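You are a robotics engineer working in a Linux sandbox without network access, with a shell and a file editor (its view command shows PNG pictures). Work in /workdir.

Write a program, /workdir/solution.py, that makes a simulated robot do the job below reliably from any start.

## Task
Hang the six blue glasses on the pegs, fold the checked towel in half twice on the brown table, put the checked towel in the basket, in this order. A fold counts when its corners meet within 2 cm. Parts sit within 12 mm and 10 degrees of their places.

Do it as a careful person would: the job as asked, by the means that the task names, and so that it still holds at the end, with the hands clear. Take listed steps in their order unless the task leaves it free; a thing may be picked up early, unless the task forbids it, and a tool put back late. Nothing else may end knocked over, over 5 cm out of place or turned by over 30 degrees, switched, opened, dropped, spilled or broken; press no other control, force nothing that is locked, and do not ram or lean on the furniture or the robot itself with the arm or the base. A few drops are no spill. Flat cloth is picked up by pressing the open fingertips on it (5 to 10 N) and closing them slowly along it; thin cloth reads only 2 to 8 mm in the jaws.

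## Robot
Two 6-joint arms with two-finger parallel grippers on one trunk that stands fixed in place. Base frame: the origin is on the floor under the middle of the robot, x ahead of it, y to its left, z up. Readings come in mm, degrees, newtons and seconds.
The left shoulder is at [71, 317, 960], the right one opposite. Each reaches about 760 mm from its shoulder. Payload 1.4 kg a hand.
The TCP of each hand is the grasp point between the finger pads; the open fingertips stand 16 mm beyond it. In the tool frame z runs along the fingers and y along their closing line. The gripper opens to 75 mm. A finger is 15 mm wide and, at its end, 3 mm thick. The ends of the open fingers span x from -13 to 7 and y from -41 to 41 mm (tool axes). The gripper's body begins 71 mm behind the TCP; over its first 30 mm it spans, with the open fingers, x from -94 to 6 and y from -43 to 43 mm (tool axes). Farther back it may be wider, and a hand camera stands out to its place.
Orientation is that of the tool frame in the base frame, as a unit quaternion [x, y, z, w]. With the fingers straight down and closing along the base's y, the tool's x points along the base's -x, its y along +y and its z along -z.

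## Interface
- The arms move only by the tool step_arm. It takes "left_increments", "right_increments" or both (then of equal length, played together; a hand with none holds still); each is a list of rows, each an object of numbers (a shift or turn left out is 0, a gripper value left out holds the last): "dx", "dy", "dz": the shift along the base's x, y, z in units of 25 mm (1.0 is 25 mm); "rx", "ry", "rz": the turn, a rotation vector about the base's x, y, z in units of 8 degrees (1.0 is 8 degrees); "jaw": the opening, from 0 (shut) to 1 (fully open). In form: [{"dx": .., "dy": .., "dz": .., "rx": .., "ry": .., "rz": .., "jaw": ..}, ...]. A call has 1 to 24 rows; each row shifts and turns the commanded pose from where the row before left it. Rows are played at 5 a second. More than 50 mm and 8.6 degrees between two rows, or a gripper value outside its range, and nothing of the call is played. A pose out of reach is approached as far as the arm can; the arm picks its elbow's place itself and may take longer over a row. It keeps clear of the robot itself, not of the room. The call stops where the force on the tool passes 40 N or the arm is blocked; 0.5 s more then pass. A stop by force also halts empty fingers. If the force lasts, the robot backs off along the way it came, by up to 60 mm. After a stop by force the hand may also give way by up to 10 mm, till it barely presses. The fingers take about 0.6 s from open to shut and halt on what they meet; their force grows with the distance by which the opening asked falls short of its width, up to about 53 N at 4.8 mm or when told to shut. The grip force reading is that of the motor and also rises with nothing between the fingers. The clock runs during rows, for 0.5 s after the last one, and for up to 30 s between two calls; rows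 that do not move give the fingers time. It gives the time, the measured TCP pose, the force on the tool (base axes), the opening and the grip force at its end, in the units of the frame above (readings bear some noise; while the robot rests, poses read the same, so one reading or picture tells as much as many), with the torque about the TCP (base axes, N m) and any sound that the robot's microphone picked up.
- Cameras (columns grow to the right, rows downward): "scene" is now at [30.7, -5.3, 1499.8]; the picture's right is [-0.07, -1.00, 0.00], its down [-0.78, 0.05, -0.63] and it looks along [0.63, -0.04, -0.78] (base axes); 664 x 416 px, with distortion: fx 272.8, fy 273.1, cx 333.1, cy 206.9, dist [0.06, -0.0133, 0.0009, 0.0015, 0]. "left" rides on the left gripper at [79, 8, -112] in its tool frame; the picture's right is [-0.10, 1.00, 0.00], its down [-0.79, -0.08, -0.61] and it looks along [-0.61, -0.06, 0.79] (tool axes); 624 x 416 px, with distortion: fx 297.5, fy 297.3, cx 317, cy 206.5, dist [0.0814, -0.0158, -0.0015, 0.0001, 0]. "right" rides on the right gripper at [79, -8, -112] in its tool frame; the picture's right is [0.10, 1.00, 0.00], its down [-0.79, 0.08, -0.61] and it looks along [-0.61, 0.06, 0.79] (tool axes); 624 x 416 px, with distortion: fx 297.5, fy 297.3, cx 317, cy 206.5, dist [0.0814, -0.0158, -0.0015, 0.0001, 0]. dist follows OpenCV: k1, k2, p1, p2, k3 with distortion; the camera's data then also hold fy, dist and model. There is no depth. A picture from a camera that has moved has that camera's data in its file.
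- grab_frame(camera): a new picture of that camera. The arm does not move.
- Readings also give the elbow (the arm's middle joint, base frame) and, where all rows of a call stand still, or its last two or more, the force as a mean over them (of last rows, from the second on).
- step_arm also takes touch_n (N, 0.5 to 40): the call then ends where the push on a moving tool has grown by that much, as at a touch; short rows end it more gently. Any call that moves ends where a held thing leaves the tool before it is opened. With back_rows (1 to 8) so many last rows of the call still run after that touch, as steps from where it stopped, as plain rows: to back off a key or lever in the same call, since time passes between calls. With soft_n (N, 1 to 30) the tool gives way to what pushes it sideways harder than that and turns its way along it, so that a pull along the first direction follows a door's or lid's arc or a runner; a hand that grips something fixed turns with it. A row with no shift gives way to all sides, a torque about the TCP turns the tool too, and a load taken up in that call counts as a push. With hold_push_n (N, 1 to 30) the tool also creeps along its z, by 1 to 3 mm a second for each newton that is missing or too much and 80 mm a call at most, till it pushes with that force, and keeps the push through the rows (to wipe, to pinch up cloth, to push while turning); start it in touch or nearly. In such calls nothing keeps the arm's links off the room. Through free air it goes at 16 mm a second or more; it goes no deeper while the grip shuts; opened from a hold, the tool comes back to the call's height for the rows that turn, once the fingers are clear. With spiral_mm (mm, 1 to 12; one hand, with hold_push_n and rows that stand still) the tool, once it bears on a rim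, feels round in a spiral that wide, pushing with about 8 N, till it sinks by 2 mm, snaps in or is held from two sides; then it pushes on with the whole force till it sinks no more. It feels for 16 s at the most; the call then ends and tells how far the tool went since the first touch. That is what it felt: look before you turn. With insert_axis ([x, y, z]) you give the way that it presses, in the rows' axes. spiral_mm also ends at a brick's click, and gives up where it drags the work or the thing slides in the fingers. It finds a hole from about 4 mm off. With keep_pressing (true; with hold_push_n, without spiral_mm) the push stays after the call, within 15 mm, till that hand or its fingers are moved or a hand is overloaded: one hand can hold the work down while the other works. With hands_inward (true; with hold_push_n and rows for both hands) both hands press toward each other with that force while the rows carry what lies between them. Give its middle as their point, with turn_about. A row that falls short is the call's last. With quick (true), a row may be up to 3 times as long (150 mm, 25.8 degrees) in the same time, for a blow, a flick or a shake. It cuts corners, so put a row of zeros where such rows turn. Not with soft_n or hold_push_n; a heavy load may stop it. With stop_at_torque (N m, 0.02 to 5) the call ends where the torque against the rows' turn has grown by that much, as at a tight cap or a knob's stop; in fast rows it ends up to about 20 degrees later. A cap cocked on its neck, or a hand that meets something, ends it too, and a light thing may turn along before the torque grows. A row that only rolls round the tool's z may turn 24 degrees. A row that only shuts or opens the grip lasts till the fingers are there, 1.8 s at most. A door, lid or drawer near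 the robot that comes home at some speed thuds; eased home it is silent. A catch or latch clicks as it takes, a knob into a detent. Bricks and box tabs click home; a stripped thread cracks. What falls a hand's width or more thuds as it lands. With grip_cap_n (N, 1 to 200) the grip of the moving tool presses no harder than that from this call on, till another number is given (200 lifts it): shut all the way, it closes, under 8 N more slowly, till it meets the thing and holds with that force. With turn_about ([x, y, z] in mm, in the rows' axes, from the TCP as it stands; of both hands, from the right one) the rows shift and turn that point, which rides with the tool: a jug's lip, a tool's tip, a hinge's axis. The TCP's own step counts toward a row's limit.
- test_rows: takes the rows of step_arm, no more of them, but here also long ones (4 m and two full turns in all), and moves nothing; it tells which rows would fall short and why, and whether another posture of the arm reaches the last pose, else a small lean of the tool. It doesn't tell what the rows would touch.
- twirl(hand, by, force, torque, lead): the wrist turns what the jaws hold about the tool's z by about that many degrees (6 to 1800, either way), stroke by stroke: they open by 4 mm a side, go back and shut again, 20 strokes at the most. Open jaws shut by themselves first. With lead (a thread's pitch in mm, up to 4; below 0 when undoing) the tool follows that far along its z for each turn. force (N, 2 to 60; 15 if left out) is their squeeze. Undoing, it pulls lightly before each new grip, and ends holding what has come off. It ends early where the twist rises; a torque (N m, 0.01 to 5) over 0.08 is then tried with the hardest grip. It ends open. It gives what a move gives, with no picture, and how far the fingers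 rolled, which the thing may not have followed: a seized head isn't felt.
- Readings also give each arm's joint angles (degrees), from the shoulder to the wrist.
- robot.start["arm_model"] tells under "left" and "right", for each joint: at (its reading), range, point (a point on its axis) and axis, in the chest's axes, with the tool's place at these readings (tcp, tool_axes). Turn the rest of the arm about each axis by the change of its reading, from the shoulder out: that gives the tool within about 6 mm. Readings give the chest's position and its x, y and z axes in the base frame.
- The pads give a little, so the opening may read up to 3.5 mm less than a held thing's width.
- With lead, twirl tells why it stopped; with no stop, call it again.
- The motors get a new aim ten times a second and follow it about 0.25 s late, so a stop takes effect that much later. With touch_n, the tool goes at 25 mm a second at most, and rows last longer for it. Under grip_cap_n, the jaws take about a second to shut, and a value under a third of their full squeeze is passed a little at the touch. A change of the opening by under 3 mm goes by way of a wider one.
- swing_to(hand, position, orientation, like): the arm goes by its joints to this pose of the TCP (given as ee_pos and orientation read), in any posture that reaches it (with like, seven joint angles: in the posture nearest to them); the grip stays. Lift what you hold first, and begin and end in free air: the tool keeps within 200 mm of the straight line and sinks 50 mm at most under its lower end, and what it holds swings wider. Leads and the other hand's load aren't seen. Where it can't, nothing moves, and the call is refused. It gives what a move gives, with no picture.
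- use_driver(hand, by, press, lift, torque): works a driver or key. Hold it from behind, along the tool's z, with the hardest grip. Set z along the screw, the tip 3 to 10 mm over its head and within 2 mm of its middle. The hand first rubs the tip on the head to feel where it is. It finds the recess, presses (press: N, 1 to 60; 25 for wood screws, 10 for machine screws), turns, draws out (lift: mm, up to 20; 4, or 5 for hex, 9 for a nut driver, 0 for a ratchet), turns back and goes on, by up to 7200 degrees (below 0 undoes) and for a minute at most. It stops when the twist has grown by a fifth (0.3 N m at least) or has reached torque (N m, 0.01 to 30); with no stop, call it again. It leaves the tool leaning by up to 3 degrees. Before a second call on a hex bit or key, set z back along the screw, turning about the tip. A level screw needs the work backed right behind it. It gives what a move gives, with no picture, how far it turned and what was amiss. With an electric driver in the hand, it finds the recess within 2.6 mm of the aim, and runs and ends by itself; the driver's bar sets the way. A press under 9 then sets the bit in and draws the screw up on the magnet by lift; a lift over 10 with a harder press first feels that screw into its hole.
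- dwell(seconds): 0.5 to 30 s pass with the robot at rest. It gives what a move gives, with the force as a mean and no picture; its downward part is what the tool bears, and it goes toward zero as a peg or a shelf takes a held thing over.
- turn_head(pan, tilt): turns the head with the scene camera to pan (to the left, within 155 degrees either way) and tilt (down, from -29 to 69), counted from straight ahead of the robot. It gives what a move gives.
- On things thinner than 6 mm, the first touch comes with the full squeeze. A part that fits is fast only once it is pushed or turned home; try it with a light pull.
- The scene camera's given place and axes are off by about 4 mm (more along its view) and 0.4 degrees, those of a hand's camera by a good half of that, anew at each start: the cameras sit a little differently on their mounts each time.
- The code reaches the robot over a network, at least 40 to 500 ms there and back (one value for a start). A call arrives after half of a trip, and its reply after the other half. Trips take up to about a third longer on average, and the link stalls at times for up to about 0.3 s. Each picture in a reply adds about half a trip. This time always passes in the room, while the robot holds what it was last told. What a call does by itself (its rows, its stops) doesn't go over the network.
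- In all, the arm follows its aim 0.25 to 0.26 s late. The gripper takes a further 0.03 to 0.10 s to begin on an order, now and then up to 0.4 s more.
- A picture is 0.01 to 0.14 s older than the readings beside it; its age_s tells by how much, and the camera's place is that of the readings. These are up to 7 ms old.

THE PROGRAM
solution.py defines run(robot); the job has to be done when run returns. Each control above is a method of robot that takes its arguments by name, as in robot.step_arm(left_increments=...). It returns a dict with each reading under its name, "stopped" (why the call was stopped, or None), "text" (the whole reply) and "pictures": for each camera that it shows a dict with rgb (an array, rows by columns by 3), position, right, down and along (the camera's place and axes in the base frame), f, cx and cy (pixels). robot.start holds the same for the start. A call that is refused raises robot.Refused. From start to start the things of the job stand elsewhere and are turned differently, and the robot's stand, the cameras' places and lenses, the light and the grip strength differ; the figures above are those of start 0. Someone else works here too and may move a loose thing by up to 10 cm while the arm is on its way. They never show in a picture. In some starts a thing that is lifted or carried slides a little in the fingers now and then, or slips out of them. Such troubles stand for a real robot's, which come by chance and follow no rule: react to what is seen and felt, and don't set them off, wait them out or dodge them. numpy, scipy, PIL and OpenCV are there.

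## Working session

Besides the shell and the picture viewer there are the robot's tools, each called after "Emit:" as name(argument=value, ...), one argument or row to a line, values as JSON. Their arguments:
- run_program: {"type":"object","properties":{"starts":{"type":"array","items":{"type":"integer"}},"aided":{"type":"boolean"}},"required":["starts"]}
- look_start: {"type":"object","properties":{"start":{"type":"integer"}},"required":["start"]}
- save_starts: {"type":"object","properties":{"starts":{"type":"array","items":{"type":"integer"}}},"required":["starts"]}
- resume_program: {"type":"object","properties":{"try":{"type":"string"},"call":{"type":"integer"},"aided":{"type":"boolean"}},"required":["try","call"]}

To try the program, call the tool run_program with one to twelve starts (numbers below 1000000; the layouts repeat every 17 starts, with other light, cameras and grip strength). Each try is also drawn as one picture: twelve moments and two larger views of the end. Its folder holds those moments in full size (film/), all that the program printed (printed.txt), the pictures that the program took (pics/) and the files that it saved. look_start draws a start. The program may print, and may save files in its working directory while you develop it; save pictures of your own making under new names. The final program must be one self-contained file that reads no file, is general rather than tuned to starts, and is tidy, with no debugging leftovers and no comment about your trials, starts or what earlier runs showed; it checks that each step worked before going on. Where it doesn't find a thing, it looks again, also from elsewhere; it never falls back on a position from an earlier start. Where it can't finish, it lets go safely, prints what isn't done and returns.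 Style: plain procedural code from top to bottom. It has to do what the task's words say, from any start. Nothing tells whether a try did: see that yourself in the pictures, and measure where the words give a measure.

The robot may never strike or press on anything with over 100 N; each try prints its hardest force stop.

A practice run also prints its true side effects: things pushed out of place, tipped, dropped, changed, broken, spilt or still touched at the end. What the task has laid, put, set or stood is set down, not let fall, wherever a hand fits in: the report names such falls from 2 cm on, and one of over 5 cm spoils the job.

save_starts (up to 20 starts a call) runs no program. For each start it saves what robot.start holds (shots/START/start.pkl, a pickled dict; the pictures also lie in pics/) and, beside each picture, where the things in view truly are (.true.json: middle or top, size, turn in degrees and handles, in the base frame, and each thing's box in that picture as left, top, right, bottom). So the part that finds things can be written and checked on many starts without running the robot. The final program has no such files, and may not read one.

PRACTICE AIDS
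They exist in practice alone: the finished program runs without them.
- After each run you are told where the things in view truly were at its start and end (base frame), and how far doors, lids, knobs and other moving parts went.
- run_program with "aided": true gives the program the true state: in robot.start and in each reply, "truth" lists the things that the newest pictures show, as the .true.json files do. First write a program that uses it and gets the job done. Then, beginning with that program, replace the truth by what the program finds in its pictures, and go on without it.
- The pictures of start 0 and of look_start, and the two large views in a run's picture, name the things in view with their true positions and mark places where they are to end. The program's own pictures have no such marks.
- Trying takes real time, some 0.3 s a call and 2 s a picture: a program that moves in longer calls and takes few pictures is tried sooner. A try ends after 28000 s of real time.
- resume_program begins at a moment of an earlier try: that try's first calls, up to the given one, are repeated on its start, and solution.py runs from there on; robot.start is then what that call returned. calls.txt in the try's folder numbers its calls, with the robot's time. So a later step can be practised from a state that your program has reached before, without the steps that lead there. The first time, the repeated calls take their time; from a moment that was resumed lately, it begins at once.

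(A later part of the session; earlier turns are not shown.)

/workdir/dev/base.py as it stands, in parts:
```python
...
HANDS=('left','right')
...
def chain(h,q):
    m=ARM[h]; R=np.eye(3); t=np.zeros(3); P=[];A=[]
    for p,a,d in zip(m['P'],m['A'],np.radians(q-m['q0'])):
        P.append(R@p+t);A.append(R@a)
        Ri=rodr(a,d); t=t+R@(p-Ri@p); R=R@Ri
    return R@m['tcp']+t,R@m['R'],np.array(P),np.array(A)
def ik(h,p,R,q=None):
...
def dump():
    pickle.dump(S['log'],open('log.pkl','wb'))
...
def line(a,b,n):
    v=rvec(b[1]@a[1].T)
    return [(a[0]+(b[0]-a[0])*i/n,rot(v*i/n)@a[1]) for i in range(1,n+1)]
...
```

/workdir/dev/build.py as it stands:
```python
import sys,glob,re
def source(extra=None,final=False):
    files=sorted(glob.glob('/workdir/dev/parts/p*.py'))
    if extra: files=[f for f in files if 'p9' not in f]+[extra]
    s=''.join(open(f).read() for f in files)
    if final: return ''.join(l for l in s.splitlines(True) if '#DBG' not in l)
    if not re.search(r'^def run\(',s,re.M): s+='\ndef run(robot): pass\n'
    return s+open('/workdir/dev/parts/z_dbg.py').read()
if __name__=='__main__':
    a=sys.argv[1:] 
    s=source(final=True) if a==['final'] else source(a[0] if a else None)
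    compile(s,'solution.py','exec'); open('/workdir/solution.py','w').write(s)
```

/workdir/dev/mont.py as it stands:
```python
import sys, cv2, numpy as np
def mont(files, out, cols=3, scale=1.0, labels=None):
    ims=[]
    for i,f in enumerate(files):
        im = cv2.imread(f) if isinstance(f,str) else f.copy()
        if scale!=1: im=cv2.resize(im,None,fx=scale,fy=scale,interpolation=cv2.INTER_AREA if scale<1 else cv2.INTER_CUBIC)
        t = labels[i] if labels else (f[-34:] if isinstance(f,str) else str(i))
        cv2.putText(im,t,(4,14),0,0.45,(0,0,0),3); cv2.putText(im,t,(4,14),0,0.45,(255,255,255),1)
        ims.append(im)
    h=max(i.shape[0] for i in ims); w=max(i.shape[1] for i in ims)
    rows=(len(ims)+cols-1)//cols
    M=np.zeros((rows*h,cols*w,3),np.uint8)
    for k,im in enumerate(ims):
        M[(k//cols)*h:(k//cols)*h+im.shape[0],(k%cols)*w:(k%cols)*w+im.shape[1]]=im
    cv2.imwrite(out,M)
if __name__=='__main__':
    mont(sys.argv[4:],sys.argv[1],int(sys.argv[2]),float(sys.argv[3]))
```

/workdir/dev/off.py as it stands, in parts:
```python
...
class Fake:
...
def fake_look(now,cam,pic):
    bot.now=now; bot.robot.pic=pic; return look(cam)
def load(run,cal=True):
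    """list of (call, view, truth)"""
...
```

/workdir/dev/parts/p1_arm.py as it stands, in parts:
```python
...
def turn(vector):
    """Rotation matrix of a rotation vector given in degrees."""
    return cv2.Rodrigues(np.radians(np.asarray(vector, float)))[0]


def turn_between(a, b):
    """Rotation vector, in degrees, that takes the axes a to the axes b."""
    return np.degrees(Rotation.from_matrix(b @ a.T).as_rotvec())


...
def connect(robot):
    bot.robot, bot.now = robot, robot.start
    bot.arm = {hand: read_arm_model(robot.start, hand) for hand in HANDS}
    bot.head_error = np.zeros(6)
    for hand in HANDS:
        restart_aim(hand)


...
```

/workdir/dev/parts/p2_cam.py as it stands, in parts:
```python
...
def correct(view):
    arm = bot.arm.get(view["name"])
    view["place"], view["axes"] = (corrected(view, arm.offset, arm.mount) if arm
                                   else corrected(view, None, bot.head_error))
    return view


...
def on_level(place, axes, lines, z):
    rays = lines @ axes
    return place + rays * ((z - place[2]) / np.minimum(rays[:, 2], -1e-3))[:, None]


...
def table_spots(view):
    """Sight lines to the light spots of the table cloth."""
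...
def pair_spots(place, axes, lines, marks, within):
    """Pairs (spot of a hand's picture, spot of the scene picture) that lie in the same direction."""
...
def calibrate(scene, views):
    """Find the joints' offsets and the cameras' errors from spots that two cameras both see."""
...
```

View /workdir/dev/m1.png

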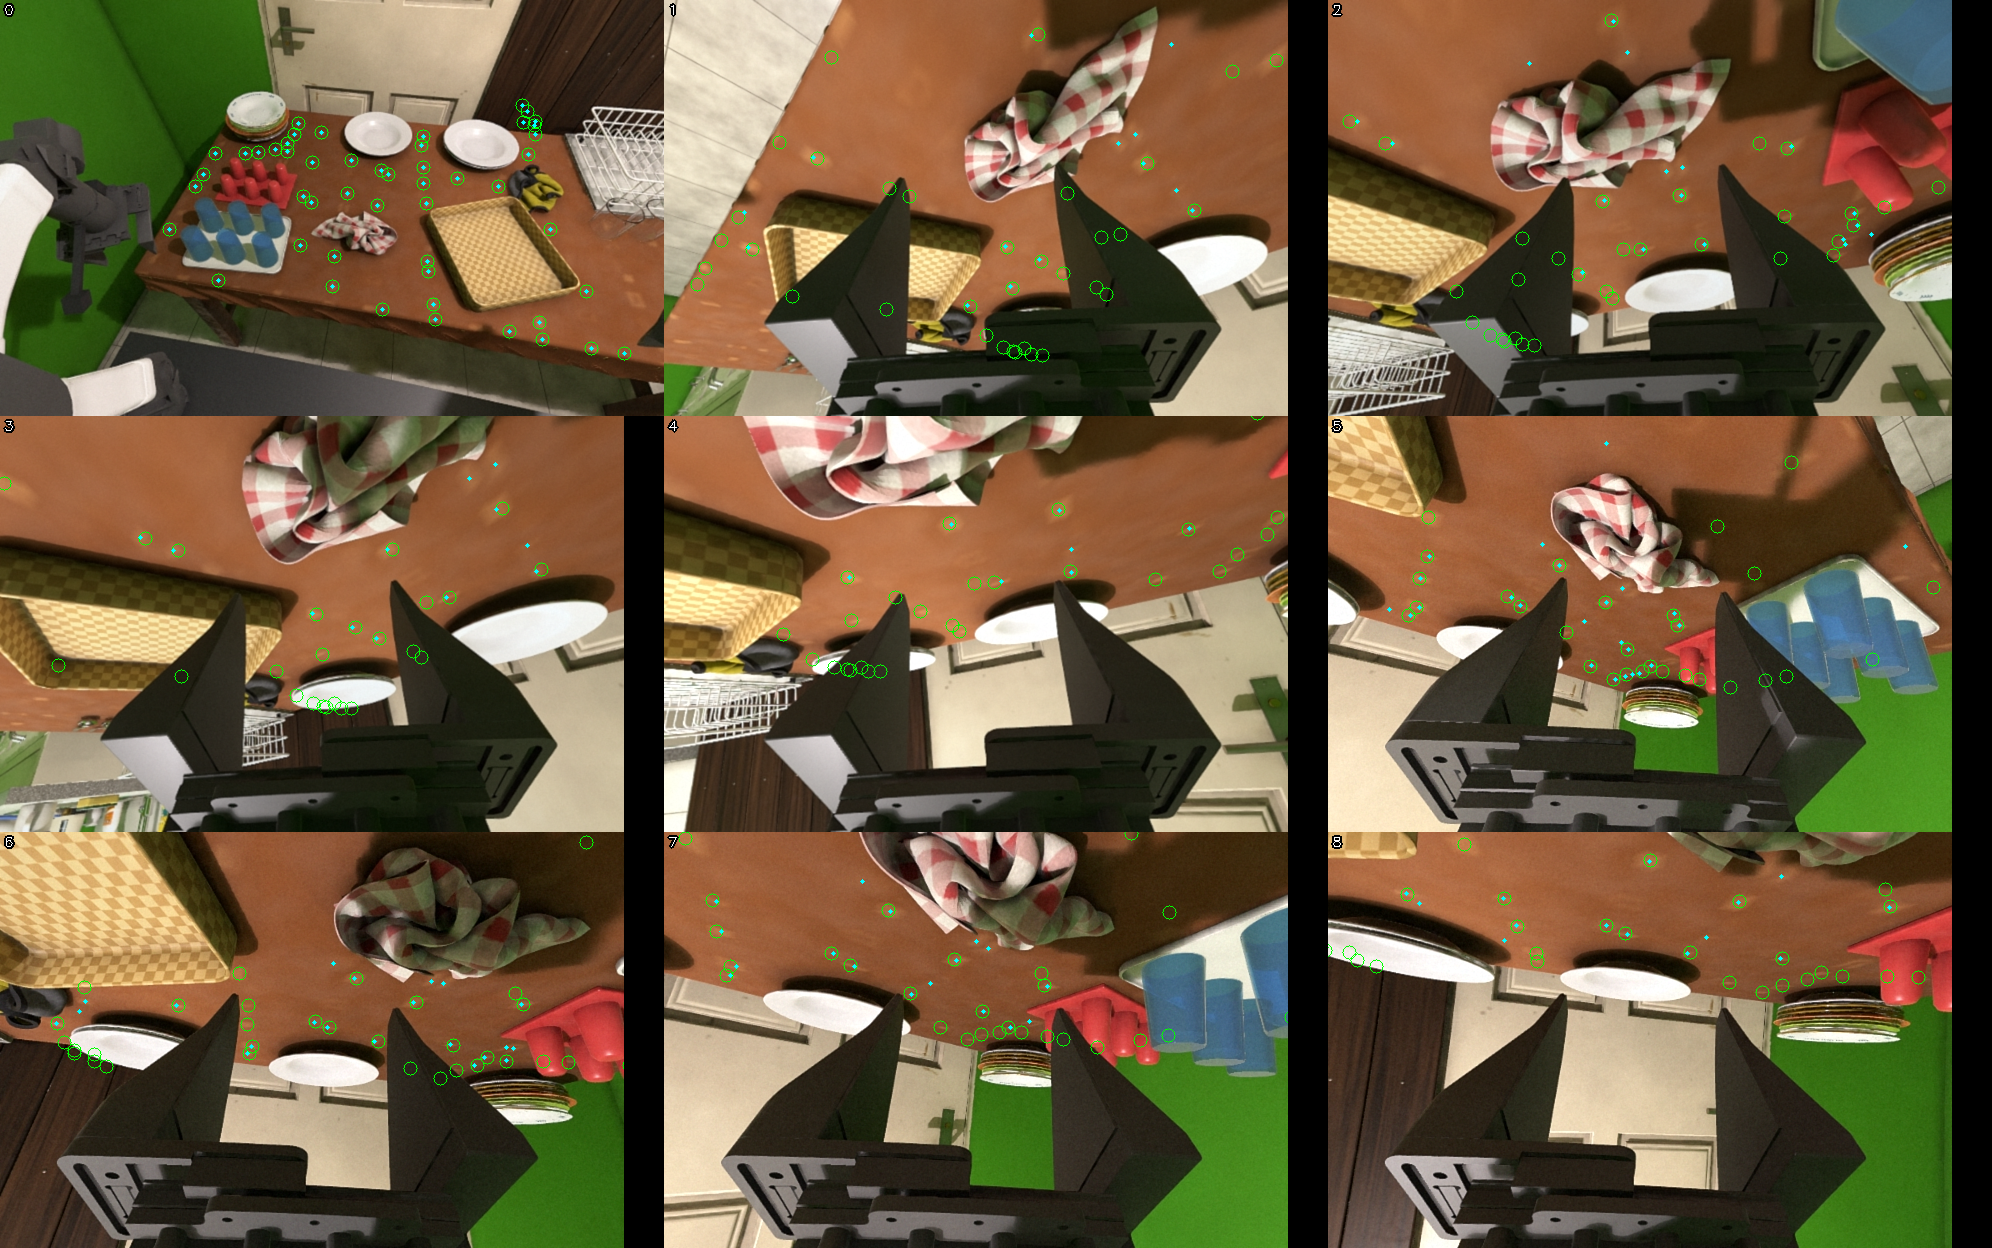

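```bash
cd /workdir/dev; cat > t_cal3.py <<'E'
from off import *
import base
out={}
for st in (3,4,5,10):
    connect(Fake(pickle.load(open(f'../shots/{st}/start.pkl','rb'))))
    L=pickle.load(open(f'../runs/005_start{st}/log.pkl','rb'))
    V=[dict(fake_look(e['now'],cam,c),tag=e['tag'],e=e) for e in L for cam,c in (e['pics'] or {}).items()]
    F=pickle.load(open('fit1.pkl','rb'))[st]
    for v in V:
        v['lines']=table_spots(v); v['sil']=None
        for cam,x,n,nb,nr in F:
            if v['name']=='left' and n['clock']==v['e']['now']['clock'] and nb>200: v['sil']=x
    calibrate(V[0],[v for v in V if v['tag'] in 'TBL'])
    s=correct(V[0]); marks=on_level(s['place'],s['axes'],s['lines'],750)
    for v in V:
        correct(v); v['x']=np.r_[v['place']-v['read'][0],turn_between(v['read'][1].T,v['axes'].T)]
        v['pair']=pair_spots(v['place'],v['axes'],v['lines'],marks,1.5 if v['name']!='scene' else 0.7) if len(v['lines']) else ([],[],[])
    V=[v for v in V if len(v['pair'][0])>=(6 if v['sil'] is None else 2)]
    cam=lambda v,x:(v['read'][0]+x[:3],v['read'][1]@turn(x[3:]).T)
    n=len(V)
    def f(X):
        M=np.c_[X[6*n:].reshape(-1,2),np.full(len(marks),750.5)]; o=[]
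        for i,v in enumerate(V):
            x=X[6*i:6*i+6]; p,a=cam(v,x); Y=(M[v['pair'][1]]-p)@a.T
            r=((Y[:,:2]/Y[:,2:]-v['lines'][v['pair'][0],:2])*300/(0.5+250/Y[:,2:])).ravel(); o.append(r/(1+r*r)**.25)
            o.append((x-v['sil'])/[1,1,1,.15,.15,.15] if v['sil'] is not None else x/[15,15,15,6,6,6])
        return np.concatenate(o+[(X[6*n:]-marks[:,:2].ravel())/100])
    r=least_squares(f,np.r_[np.concatenate([v['x'] for v in V]),marks[:,:2].ravel()],max_nfev=12)
    print(st,n,np.median(np.abs(r.fun)))
    out[st]=[]
    for i,v in enumerate(V):
        x=r.x[6*i:6*i+6]
        if v['name']=='scene': print('  scene',x); continue
        h=v['name']; q=v['joints'][h]; qc,_=base.ik(h,*v['e']['cmd'][h],q)
        out[st].append((h,q,qc-q,x,len(v['pair'][0]),v['sil'] is not None,v['read'][0]))
pickle.dump(out,open('poses.pkl','wb'))
E
time python3 t_cal3.py
cat > fit3.py <<'E'
from base import *
from scipy.optimize import least_squares
np.set_printoptions(precision=2)
D=pickle.load(open('poses.pkl','rb'))
def torque(h,q):
    p,R,P,A=chain(h,q)
    ms=[(1.2,(P[1]+P[2])/2,1),(1.0,(P[2]+P[3])/2,2),(0.4,P[4],3),(0.4,P[5],4),(0.7,p+R@[-40,0,-90],5)]
    return np.array([sum(np.cross(c-P[j],[0,0,-9.81*m])@A[j] for m,c,k in ms if k>=j) for j in range(6)])/1000
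# linearised: error at a point 140 mm ahead of camera (~tip), and rotation
sets=[]
for st in D:
    for h in HANDS:
        rows=[]
        for hh,q,lag,x,n,sil,cp in D[st]:
            if hh!=h: continue
            p,R,P,A=chain(h,q); J=np.c_[np.cross(A,p-P)*np.pi/180,A].T
            y=np.r_[x[:3]+np.cross(np.radians(x[3:]),p-cp),x[3:]]
            T=np.zeros((6,6)); T[:3,:3]=R; T[3:,3:]=R
            w=np.array([1,1,1,4,4,4])*(1 if sil else min(1,n/16))
            rows.append((J,T,torque(h,q),np.tanh(lag/np.array([.2,.5,.5,.7,.5,.8])),y,w))
        sets.append((st,h,rows))
for name,ps,pb,pm in (('offs',1e-4,1e-4,1e-4),('sag',3,1e-4,1e-4),('sag+backlash',3,1,1e-4),('sag+bl+sign',3,1,1)):
    N=12*len(sets)+18; A=[];Y=[];I=[]
    for i,(st,h,rows) in enumerate(sets):
        for J,T,tau,s,y,w in rows:
            a=np.zeros((6,N)); a[:,12*i:12*i+6]=J; a[:,12*i+6:12*i+12]=T; a[:,-18:-12]=J*tau; a[:,-12:-6]=J*s; a[:,-6:]=J*np.tanh(tau/0.1)
            A.append(a*w[:,None]);Y.append(y*w);I.append(i)
    prior=np.r_[([3]*6+[2]*3+[.3]*3)*len(sets),[ps]*6,[pb]*6,[pm]*6]
    X=np.linalg.lstsq(np.r_[np.concatenate(A),np.diag(1/prior)],np.r_[np.concatenate(Y),np.zeros(N)],rcond=None)[0]
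    r=(np.array(A)@X-np.array(Y))/[1,1,1,4,4,4]; I=np.array(I)
    print(name,'sag',X[-18:-12],'bl',X[-12:-6],'sgn',X[-6:],'rms',np.sqrt((r**2).mean(0)))
    if pb>.1 and pm<.1:
      for i,(st,h,rows) in enumerate(sets): print('   ',st,h,len(rows),X[12*i:12*i+12],np.sqrt((r[I==i]**2).mean(0)))
E
python3 fit3.py
```

```text
calib [158, 133] [9, 12, 5, 13, 5, 4, 2, 7, 11, 19, 10, 29, 16, 16, 15, 8, 23, 5, 17, 17, 15, 14, 12, 20, 9, 24, 18, 23, 12] 73 1.36 [-0.3  0.4 -0.5  4.   1.4 -0.7  2.3 -0.3 -2.9  0.2  0.1  0.2] [ 1.7 -0.   0.6 -0.1  1.4 -1.8 -0.5 -0.9 -3.   0.2  0.2  0.2] [ 4.   1.2 -8.4  0.4  0.5  0.8]
3 30 0.17176936976543022
  scene [ 7.4 -3.7 -0.4 -0.1  0.2  0.1]
  scene [ 5.  -2.1 -2.4 -0.1  0.2  0.1]
  scene [ 4.3 -3.6 -5.2 -0.1 -0.3  0.1]
  scene [ 6.3 -3.2 -1.9 -0.1  0.1  0.1]
  scene [ 5.2  0.5 -2.6 -0.2 -0.  -0. ]
calib [159, 86] [18, 20, 8, 16, 12, 6, 5, 13, 11, 20, 14, 22, 21, 18, 11, 11, 21, 12, 20, 16, 12, 6, 11, 18, 7, 24, 14, 15, 8] 45 1.77 [ 0.7  0.7  0.3  2.8  0.2  1.5  1.4 -2.3 -5.8 -0.1 -0.   0.1] [ 0.   1.5 -0.4  5.7  1.   3.3 -1.2  1.  -2.   0.1  0.2  0. ] [-0.2  4.5 -8.9  1.1 -0.5 -1. ]
4 30 0.19147346468331838
  scene [-1.2 -5.3 -0.5  0.2 -0.  -0.4]
  scene [ 0.2 -3.2  0.3  0.1  0.1 -0.4]
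  scene [-2.8 -5.4 -4.2  0.2 -0.2 -0.4]
  scene [-0.2 -2.  -0.8  0.1  0.  -0.4]
  scene [-0.2 -2.6  1.4  0.1  0.1 -0.5]
calib [148, 121] [10, 13, 12, 11, 6, 5, 6, 9, 6, 19, 11, 26, 17, 20, 17, 8, 23, 11, 23, 16, 13, 11, 14, 20, 10, 27, 21, 26, 15] 59 3.83 [-0.1 -0.4  1.7 -1.5 -2.6  2.5  3.1 -2.2 -6.8 -0.1 -0.3 -0. ] [ 0.2  0.9  0.1  0.1 -2.6  2.1 -0.1 -0.4 -6.9  0.1  0.1  0. ] [-4.2  1.7 15.3  0.8  0.2 -0.3]
5 27 0.1691846921033963
  scene [ 7.3 -1.  -1.2  0.7  0.2 -0.2]
  scene [ 7.3 -2.8 -0.6  0.6  0.  -0.2]
  scene [ 5.4 -0.4 -2.   0.6  0.4 -0.1]
  scene [ 7.2 -1.5 -0.4  0.7  0.3 -0.2]
  scene [ 6.2 -0.5 -2.4  0.7  0.1 -0.2]
calib [115, 118] [14, 10, 6, 11, 4, 5, 7, 7, 19, 9, 14, 18, 12, 7, 10, 17, 7, 24, 21, 17, 14, 9, 25, 8, 15, 18, 22, 8] 51 1.49 [-0.9  1.2 -1.1  5.2  0.8 -3.7  0.5 -1.1 -3.9  0.   0.   0. ] [ 1.7 -1.   1.2 -0.2  1.7  1.3  1.9 -0.9 -4.6  0.1  0.2  0.2] [  5.   -0.  -18.2   0.3   0.7   0. ]
10 25 0.1777308892309702
  scene [  0.3 -12.5  -0.1   0.5  -0.4   0.2]
  scene [ -1.8 -10.3  -1.5   0.5  -0.6   0.1]
  scene [  0.4 -13.2  -2.4   0.6  -0.5   0.2]
  scene [  0.6 -12.9   2.1   0.6  -0.3   0.2]
  scene [ -1.4 -13.4  -0.    0.5  -0.5   0.2]
offs sag [ 0. -0.  0.  0.  0.  0.] bl [-0. -0.  0. -0. -0. -0.] sgn [ 0.  0. -0.  0.  0.  0.] rms [2.28 3.35 1.59 0.31 0.4  0.48]
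sag sag [ 0.   -0.03  0.51  0.35  1.19  2.73] bl [-0. -0.  0. -0. -0. -0.] sgn [-0.  0. -0.  0.  0.  0.] rms [2.36 3.32 1.3  0.31 0.33 0.47]
sag+backlash sag [-0.   -0.01  0.49  0.09 -2.76  1.44] bl [-0.31 -0.08  0.04 -0.24 -0.26 -0.36] sgn [-0.  0. -0.  0.  0.  0.] rms [2.07 2.99 1.25 0.32 0.31 0.35]
    3 left 14 [ 0.13  1.29 -4.96  4.04  0.91 -0.95 -4.5  -2.04  5.23  0.03  0.16  0.04] [2.46 4.86 0.93 0.22 0.28 0.3 ]
    3 right 11 [ 0.24 -0.06 -2.67 -0.26  1.38 -2.13  0.38  2.91  4.26  0.21  0.1  -0.07] [1.4  1.15 1.2  0.24 0.13 0.21]
    4 left 17 [-0.94  1.71 -4.73  3.43  0.17  0.81  0.09 -2.96 -0.34 -0.15  0.11  0.04] [1.92 2.54 1.31 0.3  0.25 0.18]
    4 right 8 [-1.32  4.37 -5.87  3.89  1.17  1.18 -3.55 -0.36  0.94 -0.44  0.24  0.02] [1.   1.25 2.   0.19 0.24 0.17]
    5 left 14 [-1.05 -0.42 -1.67 -1.69 -2.29  1.36  0.51  2.53 -4.89  0.25  0.12 -0.06] [1.29 1.57 1.07 0.37 0.48 0.65]
    5 right 8 [-0.93  0.93 -3.02 -0.24 -2.54  1.07  1.02 -2.15 -4.94 -0.05 -0.26  0.05] [1.76 2.43 1.44 0.66 0.45 0.54]
    10 left 12 [-1.09  2.6  -6.68  5.99 -0.14 -4.11 -2.77 -6.17  4.74 -0.64  0.2   0.15] [3.61 4.73 1.29 0.24 0.3  0.21]
    10 right 8 [ 0.68 -0.1  -2.37 -1.15  2.01  0.85 -0.    3.19  2.9   0.12  0.05 -0.05] [1.22 0.85 0.41 0.26 0.13 0.2 ]
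sag+bl+sign sag [-0.   -0.01  0.6  -0.02 -3.64  1.26] bl [-0.31 -0.08  0.04 -0.23 -0.26 -0.35] sgn [-0.    0.62 -2.17  0.57  0.12  1.4 ] rms [2.07 2.99 1.22 0.32 0.31 0.35]
real	0m51.157s
user	1m0.670s
sys	0m1.426s
```

```bash
cd /workdir/dev; cat > fit4.py <<'E'
from base import *
np.set_printoptions(precision=2)
D=pickle.load(open('poses.pkl','rb'))
def torque(h,q):
    p,R,P,A=chain(h,q)
    ms=[(1.2,(P[1]+P[2])/2,1),(1.0,(P[2]+P[3])/2,2),(0.4,P[4],3),(0.4,P[5],4),(0.7,p+R@[-40,0,-90],5)]
    return np.array([sum(np.cross(c-P[j],[0,0,-9.81*m])@A[j] for m,c,k in ms if k>=j) for j in range(6)])/1000
sets=[]
for st in D:
    L=pickle.load(open(f'../runs/005_start{st}/log.pkl','rb'))
    for h in HANDS:
        state={}; s=np.zeros(6); prev=None; qp=None
        for e in L:
            q=np.delete(np.array(e['now'][h+'_joint angles']),2)
            if prev is not None and np.linalg.norm(prev[0]-e['cmd'][h][0])>1:
                for p,R in line(prev,e['cmd'][h],12):
                    qq,_=ik(h,p,R,qp); s=np.clip(s+(qq-qp)/np.array([.7,1.5,1.5,2,1.5,2]),-1,1); qp=qq
            prev=e['cmd'][h]; 
            if qp is None: qp=q
            state[tuple(q)]=s.copy()
        rows=[]
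        for hh,q,lag,x,n,sil,cp in D[st]:
            if hh!=h: continue
            p,R,P,A=chain(h,q); J=np.c_[np.cross(A,p-P)*np.pi/180,A].T
            y=np.r_[x[:3]+np.cross(np.radians(x[3:]),p-cp),x[3:]]
            T=np.zeros((6,6)); T[:3,:3]=R; T[3:,3:]=R
            w=np.array([1,1,1,4,4,4])*(1 if sil else min(1,n/16))
            rows.append((J,T,torque(h,q),state[tuple(q)],y,w,q))
        sets.append((st,h,rows))
for name,ps,pb,pm in (('sag',3,1e-4,1e-4),('sag+backlash',3,1,1e-4),('sag+gain',3,1e-4,1),('all',3,1,1)):
    M=24;N=M*len(sets)+6; A=[];Y=[];I=[]
    for i,(st,h,rows) in enumerate(sets):
        qm=np.mean([r[-1] for r in rows],0)
        for J,T,tau,s,y,w,q in rows:
            a=np.zeros((6,N)); a[:,M*i:M*i+24]=np.c_[J,T,J*s,J*(q-qm)/50]; a[:,-6:]=J*tau
            A.append(a*w[:,None]);Y.append(y*w);I.append(i)
    prior=np.r_[([3]*6+[2]*3+[.3]*3+[pb]*6+[pm]*6)*len(sets),[ps]*6]
    X=np.linalg.lstsq(np.r_[np.concatenate(A),np.diag(1/prior)],np.r_[np.concatenate(Y),np.zeros(N)],rcond=None)[0]
    r=(np.array(A)@X-np.array(Y))/[1,1,1,4,4,4]; I=np.array(I)
    print(name,'sag',X[-6:],'rms',np.sqrt((r**2).mean(0)))
    if name!='sag':
      for i,(st,h,rows) in enumerate(sets): print('   ',st,h[0],*([X[M*i:M*i+12]] if name=='all' else []),X[M*i+12:M*i+18] if pb>.1 else '',X[M*i+18:M*i+24] if pm>.1 else '',np.sqrt((r[I==i]**2).mean(0)))
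E
python3 fit4.py
```

```text
sag sag [-0.   -0.03  0.51  0.35  1.19  2.73] rms [2.36 3.32 1.3  0.31 0.33 0.47]
sag+backlash sag [-0.   -0.    0.4   0.2  -4.36  1.69] rms [1.91 2.84 1.12 0.32 0.3  0.27]
    3 l [-0.36 -0.11  0.09 -0.09 -0.53  0.03]  [2.26 4.5  0.88 0.27 0.28 0.24]
    3 r [-0.25  0.04  0.07 -0.01 -0.14 -0.37]  [1.05 0.95 0.83 0.23 0.12 0.19]
    4 l [-0.27  0.01  0.13 -0.09 -0.49 -0.06]  [1.79 2.33 1.22 0.25 0.24 0.2 ]
    4 r [-0.3  -0.23 -0.14 -0.29 -0.46 -0.23]  [0.8  1.23 1.96 0.12 0.27 0.16]
    5 l [-0.25 -0.16  0.01 -0.49 -0.41 -0.86]  [1.31 1.58 1.07 0.38 0.41 0.49]
    5 r [-0.44  0.    0.02 -0.53 -0.67 -0.87]  [1.56 2.36 1.36 0.66 0.44 0.35]
    10 l [-0.17 -0.22  0.13 -0.14 -0.51 -0.15]  [3.43 4.65 0.9  0.24 0.34 0.14]
    10 r [-0.25 -0.01 -0.03  0.14 -0.18 -0.21]  [0.93 0.96 0.21 0.24 0.13 0.17]
sag+gain sag [ 0.    0.12  0.36  0.31  2.88 -0.24] rms [1.34 1.68 1.11 0.32 0.27 0.51]
    3 l  [-1.69 -0.9   0.61  0.3   0.11 -0.65] [1.34 1.88 0.86 0.27 0.2  0.65]
    3 r  [-0.71 -0.37  0.46  0.33  0.52 -0.63] [0.9  1.1  0.93 0.23 0.13 0.31]
    4 l  [-1.19 -0.57  0.29  0.14 -0.72 -0.84] [1.1  1.35 1.23 0.24 0.21 0.41]
    4 r  [-1.57 -2.32  0.13 -0.25 -0.36 -0.55] [0.89 1.42 1.4  0.21 0.27 0.24]
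    5 l  [ 0.1  -0.45  0.57 -0.99 -0.3  -2.08] [1.57 1.88 1.29 0.31 0.4  0.67]
    5 r  [-0.64  0.01 -0.14 -0.6  -0.81 -2.11] [2.01 2.55 1.16 0.66 0.47 0.41]
    10 l  [-2.03 -0.81  1.27 -0.27 -0.31 -0.89] [1.57 1.86 1.21 0.36 0.2  0.67]
    10 r  [-0.97 -0.62  0.1   0.52 -0.3  -0.51] [0.99 1.04 0.21 0.21 0.08 0.26]
all sag [-0.    0.12  0.22  0.45 -1.33 -0.16] rms [1.02 1.3  1.   0.3  0.24 0.39]
    3 l [ 0.32  0.78 -3.9   3.55  1.19 -0.85 -2.79 -0.37  2.79  0.18  0.17  0.02] [-0.14 -0.11 -0.01 -0.1  -0.3   0.33] [-1.55 -0.71  0.62  0.44 -0.23 -1.12] [1.16 1.6  0.74 0.27 0.22 0.57]
    3 r [ 0.57 -1.19 -0.85 -0.98  1.52 -1.92 -0.28  0.89  2.51  0.22  0.13 -0.03] [-0.16  0.04  0.07 -0.08 -0.09 -0.41] [-0.46 -0.61  0.28  0.65 -0.09  0.03] [0.76 0.78 0.77 0.23 0.15 0.21]
    4 l [-0.5   0.88 -3.46  3.18  0.82  1.24  0.99 -0.77 -0.6   0.15  0.17  0.  ] [-0.19  0.03  0.13 -0.11 -0.33  0.17] [-1.04 -0.71  0.08  0.29 -0.04 -0.99] [0.91 0.87 1.16 0.21 0.2  0.35]
    4 r [-1.38  3.75 -5.02  3.87  0.97  1.12 -2.32 -0.73  0.16 -0.28  0.09  0.02] [-0.2  -0.01 -0.27 -0.14 -0.39 -0.2 ] [-0.83 -1.94  0.89 -0.14  0.04 -0.33] [0.63 1.05 1.44 0.16 0.28 0.17]
    5 l [-1.12 -1.67 -0.94 -1.03 -2.09  1.44  1.03  1.78 -1.22  0.37  0.03 -0.05] [-0.3  -0.18 -0.37 -0.44 -0.43 -0.68] [ 0.41  0.29  1.52 -0.75 -0.09 -1.17] [0.64 1.02 1.06 0.3  0.27 0.32]
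    5 r [-0.92 -0.29 -1.9  -0.16 -2.08  1.27  1.71 -1.31 -3.64 -0.46 -0.29  0.04] [-0.42 -0.04 -0.02 -0.5  -0.64 -0.38] [-0.58 -0.14  0.43 -0.06  0.35 -1.8 ] [1.29 2.28 1.32 0.61 0.42 0.26]
    10 l [-0.64  2.25 -5.74  5.48  0.69 -3.37 -0.62 -3.18  1.32 -0.13  0.21  0.09] [-0.16 -0.18  0.06 -0.13 -0.36  0.18] [-1.94 -0.75  0.95  0.39  0.06 -1.12] [1.54 1.57 0.8  0.32 0.24 0.62]
    10 r [ 0.76 -1.09 -0.65 -1.62  1.94  0.88 -0.64  1.97  1.11  0.26  0.03 -0.03] [-0.17 -0.05 -0.03  0.12 -0.13 -0.23] [-0.52 -0.42 -0.04  0.38 -0.23  0.01] [0.82 0.84 0.23 0.21 0.11 0.19]
```

```bash
cd /workdir; ls; ls dev dev/parts runs; wc -l dev/parts/*.py; cat dev/parts/p1_arm.py
```

```text
dev
pics
runs
shots
solution.py
start0
dev:
an1.py
an2.py
base.py
build.py
col.py
col2.py
e1.py
e2.py
f10.png
f3.png
f4.png
f5.png
fit1.pkl
fit1.py
fit2.py
fit3.py
fit4.py
gr.py
m1.png
m2.png
mont.py
off.py
ov.py
parts
poses.pkl
reach.py
sil.py
t_cal.py
t_cal2.py
t_cal3.py

dev/parts:
p1_arm.py
p2_cam.py
z_dbg.py

runs:
001_start0
003_start3
004_start3
005_start10
005_start3
005_start4
005_start5
  280 dev/parts/p1_arm.py
  189 dev/parts/p2_cam.py
   44 dev/parts/z_dbg.py
  513 total
"""Hang six glasses on their pegs, spread and fold the towel twice, lay it in the basket.

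Lengths are in mm and angles in degrees, in the robot's base frame.
A pose is a pair (place of the fingertips, rotation matrix of the tool).
"""
import itertools
from types import SimpleNamespace

import cv2
import numpy as np
from scipy import ndimage as ndi
from scipy.optimize import least_squares
from scipy.spatial.transform import Rotation

HANDS = ("left", "right")
TABLE = 750.0
UP = np.array([0.0, 0.0, 1.0])
TIP = np.array([5.0, 0.0, 16.0])                            # fingertips in the tool frame
FULL_JAW = 75.0
FRICTION = np.array([0.35, 1.1, 1.0, 1.55, 1.1, 1.8])       # how far each joint trails its aim
DROOP = np.array([0.0, 0.0, 0.4, -0.2, -0.1, 0.0])          # where it rests without friction
STIFFNESS = np.array([80.0, 80.0, 80.0, 10.0, 10.0, 10.0])  # N m per radian

bot = SimpleNamespace()


class Trouble(Exception):
    """A step cannot be finished."""


# ---------------------------------------------------------------- geometry

def unit(v):
    return np.asarray(v, float) / (np.linalg.norm(v) + 1e-12)


def dist(a, b):
    return float(np.linalg.norm(np.asarray(a, float) - b))


def at(xy, z):
    return np.array([xy[0], xy[1], z], float)


def heading(v):
    return float(np.degrees(np.arctan2(v[1], v[0])))


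def toward(angle):
    return np.array([np.cos(np.radians(angle)), np.sin(np.radians(angle))])


def wrap(angle, period=360.0):
    return (angle + period / 2) % period - period / 2


def turn(vector):
    """Rotation matrix of a rotation vector given in degrees."""
    return cv2.Rodrigues(np.radians(np.asarray(vector, float)))[0]


def turn_between(a, b):
    """Rotation vector, in degrees, that takes the axes a to the axes b."""
    return np.degrees(Rotation.from_matrix(b @ a.T).as_rotvec())


def tool(azimuth, tilt, roll=0.0):
    """Fingers that lean from straight down by tilt, toward azimuth."""
    return turn([0, 0, azimuth]) @ turn([0, 180 - tilt, 0]) @ turn([0, 0, roll])


# ---------------------------------------------------------------- kinematics

def read_arm_model(start, hand):
    model = start["arm_model"][hand]
    chest, axes = np.array(start["chest position"]), np.array(start["chest axes"]).T
    used = [i for i, (low, high) in enumerate(model["range"]) if high > low]
    tool_axes = Rotation.from_matrix(axes @ np.array(model["tool_axes"]).T).as_matrix()
    return SimpleNamespace(
        used=used, zero=np.array(model["at"])[used], range=np.array(model["range"])[used].T,
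        points=np.array(model["point"])[used] @ axes.T + chest,
        axes=np.array([unit(axes @ model["axis"][i]) for i in used]),
        tip=axes @ model["tcp"] + chest + tool_axes @ TIP, tool=tool_axes,
        offset=np.zeros(6), mount=np.zeros(6))


def forward(hand, q):
    """Pose at the joint angles q, and the joints' Jacobian (per radian)."""
    arm = bot.arm[hand]
    R, shift, points, axes = np.eye(3), np.zeros(3), [], []
    for point, axis, angle in zip(arm.points, arm.axes, q - arm.zero):
        points.append(R @ point + shift)
        axes.append(R @ axis)
        step = turn(axis * angle)
        shift, R = shift + R @ (point - step @ point), R @ step
    tip = R @ arm.tip + shift
    return tip, R @ arm.tool, np.c_[np.cross(axes, tip - np.array(points)), axes].T


def bearing(hand, p):
    return heading(np.asarray(p)[:2] - bot.arm[hand].points[0, :2])


def inverse(hand, pose, q=None, margin=4.0):
    """Joint readings at which the hand truly has this pose, and by how much it falls short."""
    arm = bot.arm[hand]
    if q is None:
        q = np.array([bearing(hand, pose[0]) * arm.axes[0, 2], 35, 90, 30, 90, 0])
    low, high = arm.range[0] + margin, arm.range[1] - margin
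    low[2] = 24.0
    weight = np.array([1, 1, 1, 150, 150, 150.0])
    for _ in range(40):
        p, R, J = forward(hand, q + arm.offset)
        miss = weight * np.r_[pose[0] - p, np.radians(turn_between(R, pose[1]))]
        if np.linalg.norm(miss) < 0.1:
            break
        J = J * weight[:, None]
        step = np.degrees(np.linalg.solve(J.T @ J + 50 * np.eye(6), J.T @ miss))
        stuck = ((q <= low) & (step < 0)) | ((q >= high) & (step > 0))
        if stuck.any():
            J[:, stuck] = 0
            step = np.degrees(np.linalg.solve(J.T @ J + 50 * np.eye(6), J.T @ miss))
        if np.abs(step).max() < 0.005:
            break
        q = np.clip(q + step * min(1.0, 20 / np.abs(step).max()), low, high)
    return q, float(np.linalg.norm(miss))


def reaches(hand, pose, margin=6.0):
    return inverse(hand, pose, margin=margin)[1] < 1


def joints(hand):
    return np.array(bot.now[hand + "_joint angles"], float)[bot.arm[hand].used]


def where(hand):
    """The true pose of a hand."""
    return forward(hand, joints(hand) + bot.arm[hand].offset)[:2]


def width(hand):
    return bot.now[hand + "_width"]


# ---------------------------------------------------------------- motion

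def connect(robot):
    bot.robot, bot.now = robot, robot.start
    bot.arm = {hand: read_arm_model(robot.start, hand) for hand in HANDS}
    bot.head_error = np.zeros(6)
    for hand in HANDS:
        restart_aim(hand)


def restart_aim(hand):
    """Take the place where a hand stands as its aim."""
    arm = bot.arm[hand]
    arm.goal = arm.sent = joints(hand)
    arm.aim, arm.lead, arm.push = where(hand), np.zeros(6), np.zeros(3)


def send(targets, jaws=None, **options):
    """Play joint targets, one a row, as the shifts and turns that step_arm takes."""
    count = max(len(qs) for qs in targets.values())
    for first in range(0, count, 24):
        rows = {}
        for hand, qs in targets.items():
            arm = bot.arm[hand]
            poses = [forward(hand, q)[:2] for q in [arm.sent] + qs[first:first + 24]]
            arm.sent = qs[first:first + 24][-1]
            rows[hand + "_increments"] = []
            for i, ((p0, R0), (p1, R1)) in enumerate(zip(poses, poses[1:])):
                change = np.r_[(p1 - R1 @ TIP - p0 + R0 @ TIP) / 25, turn_between(R0, R1) / 8]
                row = dict(zip(("dx", "dy", "dz", "rx", "ry", "rz"), change.tolist()))
                if jaws and hand in jaws:
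                    row["jaw"] = float(np.broadcast_to(jaws[hand], count)[first + i]) / FULL_JAW
                rows[hand + "_increments"].append(row)
        bot.now = bot.robot.step_arm(**rows, **options)
        dbg_call(targets)  #DBG
        if bot.now["stopped"]:
            for hand in targets:
                restart_aim(hand)
            return False
    return True


def spring(hand, q, force):
    """How far the aim of the soft joints must lie beyond q to press with this force."""
    J = forward(hand, q + bot.arm[hand].offset)[2]
    return np.degrees(J[:3].T @ force / 1000 / STIFFNESS)


def fit_rows(targets, jaws):
    """Put rows between those that shift or turn more than a row may."""
    count = len(next(iter(targets.values())))
    parts = np.ones(count, int)
    for hand, qs in targets.items():
        poses = [forward(hand, q)[:2] for q in [bot.arm[hand].sent] + qs]
        for i, ((p0, R0), (p1, R1)) in enumerate(zip(poses, poses[1:])):
            size = max(dist(p0, p1) / 45, np.linalg.norm(turn_between(R0, R1)) / 8.2)
            parts[i] = max(parts[i], int(size) + 1)
    for hand, qs in targets.items():
        before = [bot.arm[hand].sent] + qs
        targets[hand] = [a + (b - a) * (k + 1) / n
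                         for a, b, n in zip(before, qs, parts) for k in range(n)]
    return targets, {hand: np.repeat(np.broadcast_to(jaw, count), parts)
                     for hand, jaw in (jaws or {}).items()}


def follow(paths, jaws=None, push=None, **options):
    """Lead the hands along lists of poses, with the joints' friction made up for."""
    targets = {}
    for hand, path in paths.items():
        arm = bot.arm[hand]
        force = np.zeros(3) if push is None else np.asarray(push[hand], float)
        targets[hand] = []
        for i, pose in enumerate(path):
            q, short = inverse(hand, pose, arm.goal)
            if short > 5: dbg("SHORT", hand, pose[0], short, q)  #DBG
            arm.lead = np.clip(arm.lead + 5 * (q - arm.goal), -FRICTION, FRICTION)
            share = min(1.0, (i + 1) / min(3, len(path)))
            sent = q + arm.lead - DROOP + spring(hand, q, arm.push + (force - arm.push) * share)
            targets[hand].append(np.clip(sent, arm.range[0] + 2.5, arm.range[1] - 2.5))
            arm.goal = q
        arm.aim, arm.push = path[-1], force
    return send(*fit_rows(targets, jaws), **options)


def blend(a, b, share):
    return a[0] + (b[0] - a[0]) * share, turn(turn_between(a[1], b[1]) * share) @ a[1]


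def travel(routes, step=35.0, jaws=None, rest=0, **options):
    """Move the hands together in straight legs through poses; step is the mm a row."""
    paths = {hand: [] for hand in routes}
    for leg in range(len(next(iter(routes.values())))):
        ends = {hand: (paths[hand][-1] if leg else bot.arm[hand].aim, route[leg])
                for hand, route in routes.items()}
        count = int(max(max(dist(a[0], b[0]) / step,
                            np.linalg.norm(turn_between(a[1], b[1])) / 6.5)
                        for a, b in ends.values())) + 1
        for hand, (a, b) in ends.items():
            paths[hand] += [blend(a, b, (i + 1) / count) for i in range(count)]
    return follow({hand: path + path[-1:] * rest for hand, path in paths.items()}, jaws, **options)


def go(hand, *route, jaw=None, **options):
    return travel({hand: route}, jaws=None if jaw is None else {hand: jaw}, **options)


def raised(pose, by):
    return pose[0] + UP * by, pose[1]


def settle(hands, within=2.0, tries=3):
    """Nudge the joints till the hands stand where they are aimed."""
    for _ in range(tries):
        targets = {}
        for hand in hands:
            arm = bot.arm[hand]
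            p, R = where(hand)
            if dist(p, arm.aim[0]) < within and np.linalg.norm(turn_between(R, arm.aim[1])) < within:
                continue
            miss = arm.goal - joints(hand)
            held = arm.sent + DROOP - joints(hand)
            lead = np.where(held * np.sign(miss) > 0.6 * FRICTION, held, 0.85 * FRICTION * np.sign(miss))
            arm.lead = np.where(np.abs(miss) > 0.12, lead, arm.sent + DROOP - arm.goal)
            targets[hand] = [arm.goal + arm.lead - DROOP] * 2
        if not targets:
            return
        send(*fit_rows(targets, None))


def set_jaws(jaws, rows=3, **options):
    """Move the fingers evenly to these openings while the arms keep their aim and push."""
    steps = {hand: np.clip(np.linspace(width(hand), jaw, rows + 1)[1:], 0, FULL_JAW)
             for hand, jaw in jaws.items()}
    return send({hand: [bot.arm[hand].sent] * rows for hand in jaws}, steps, **options)
```

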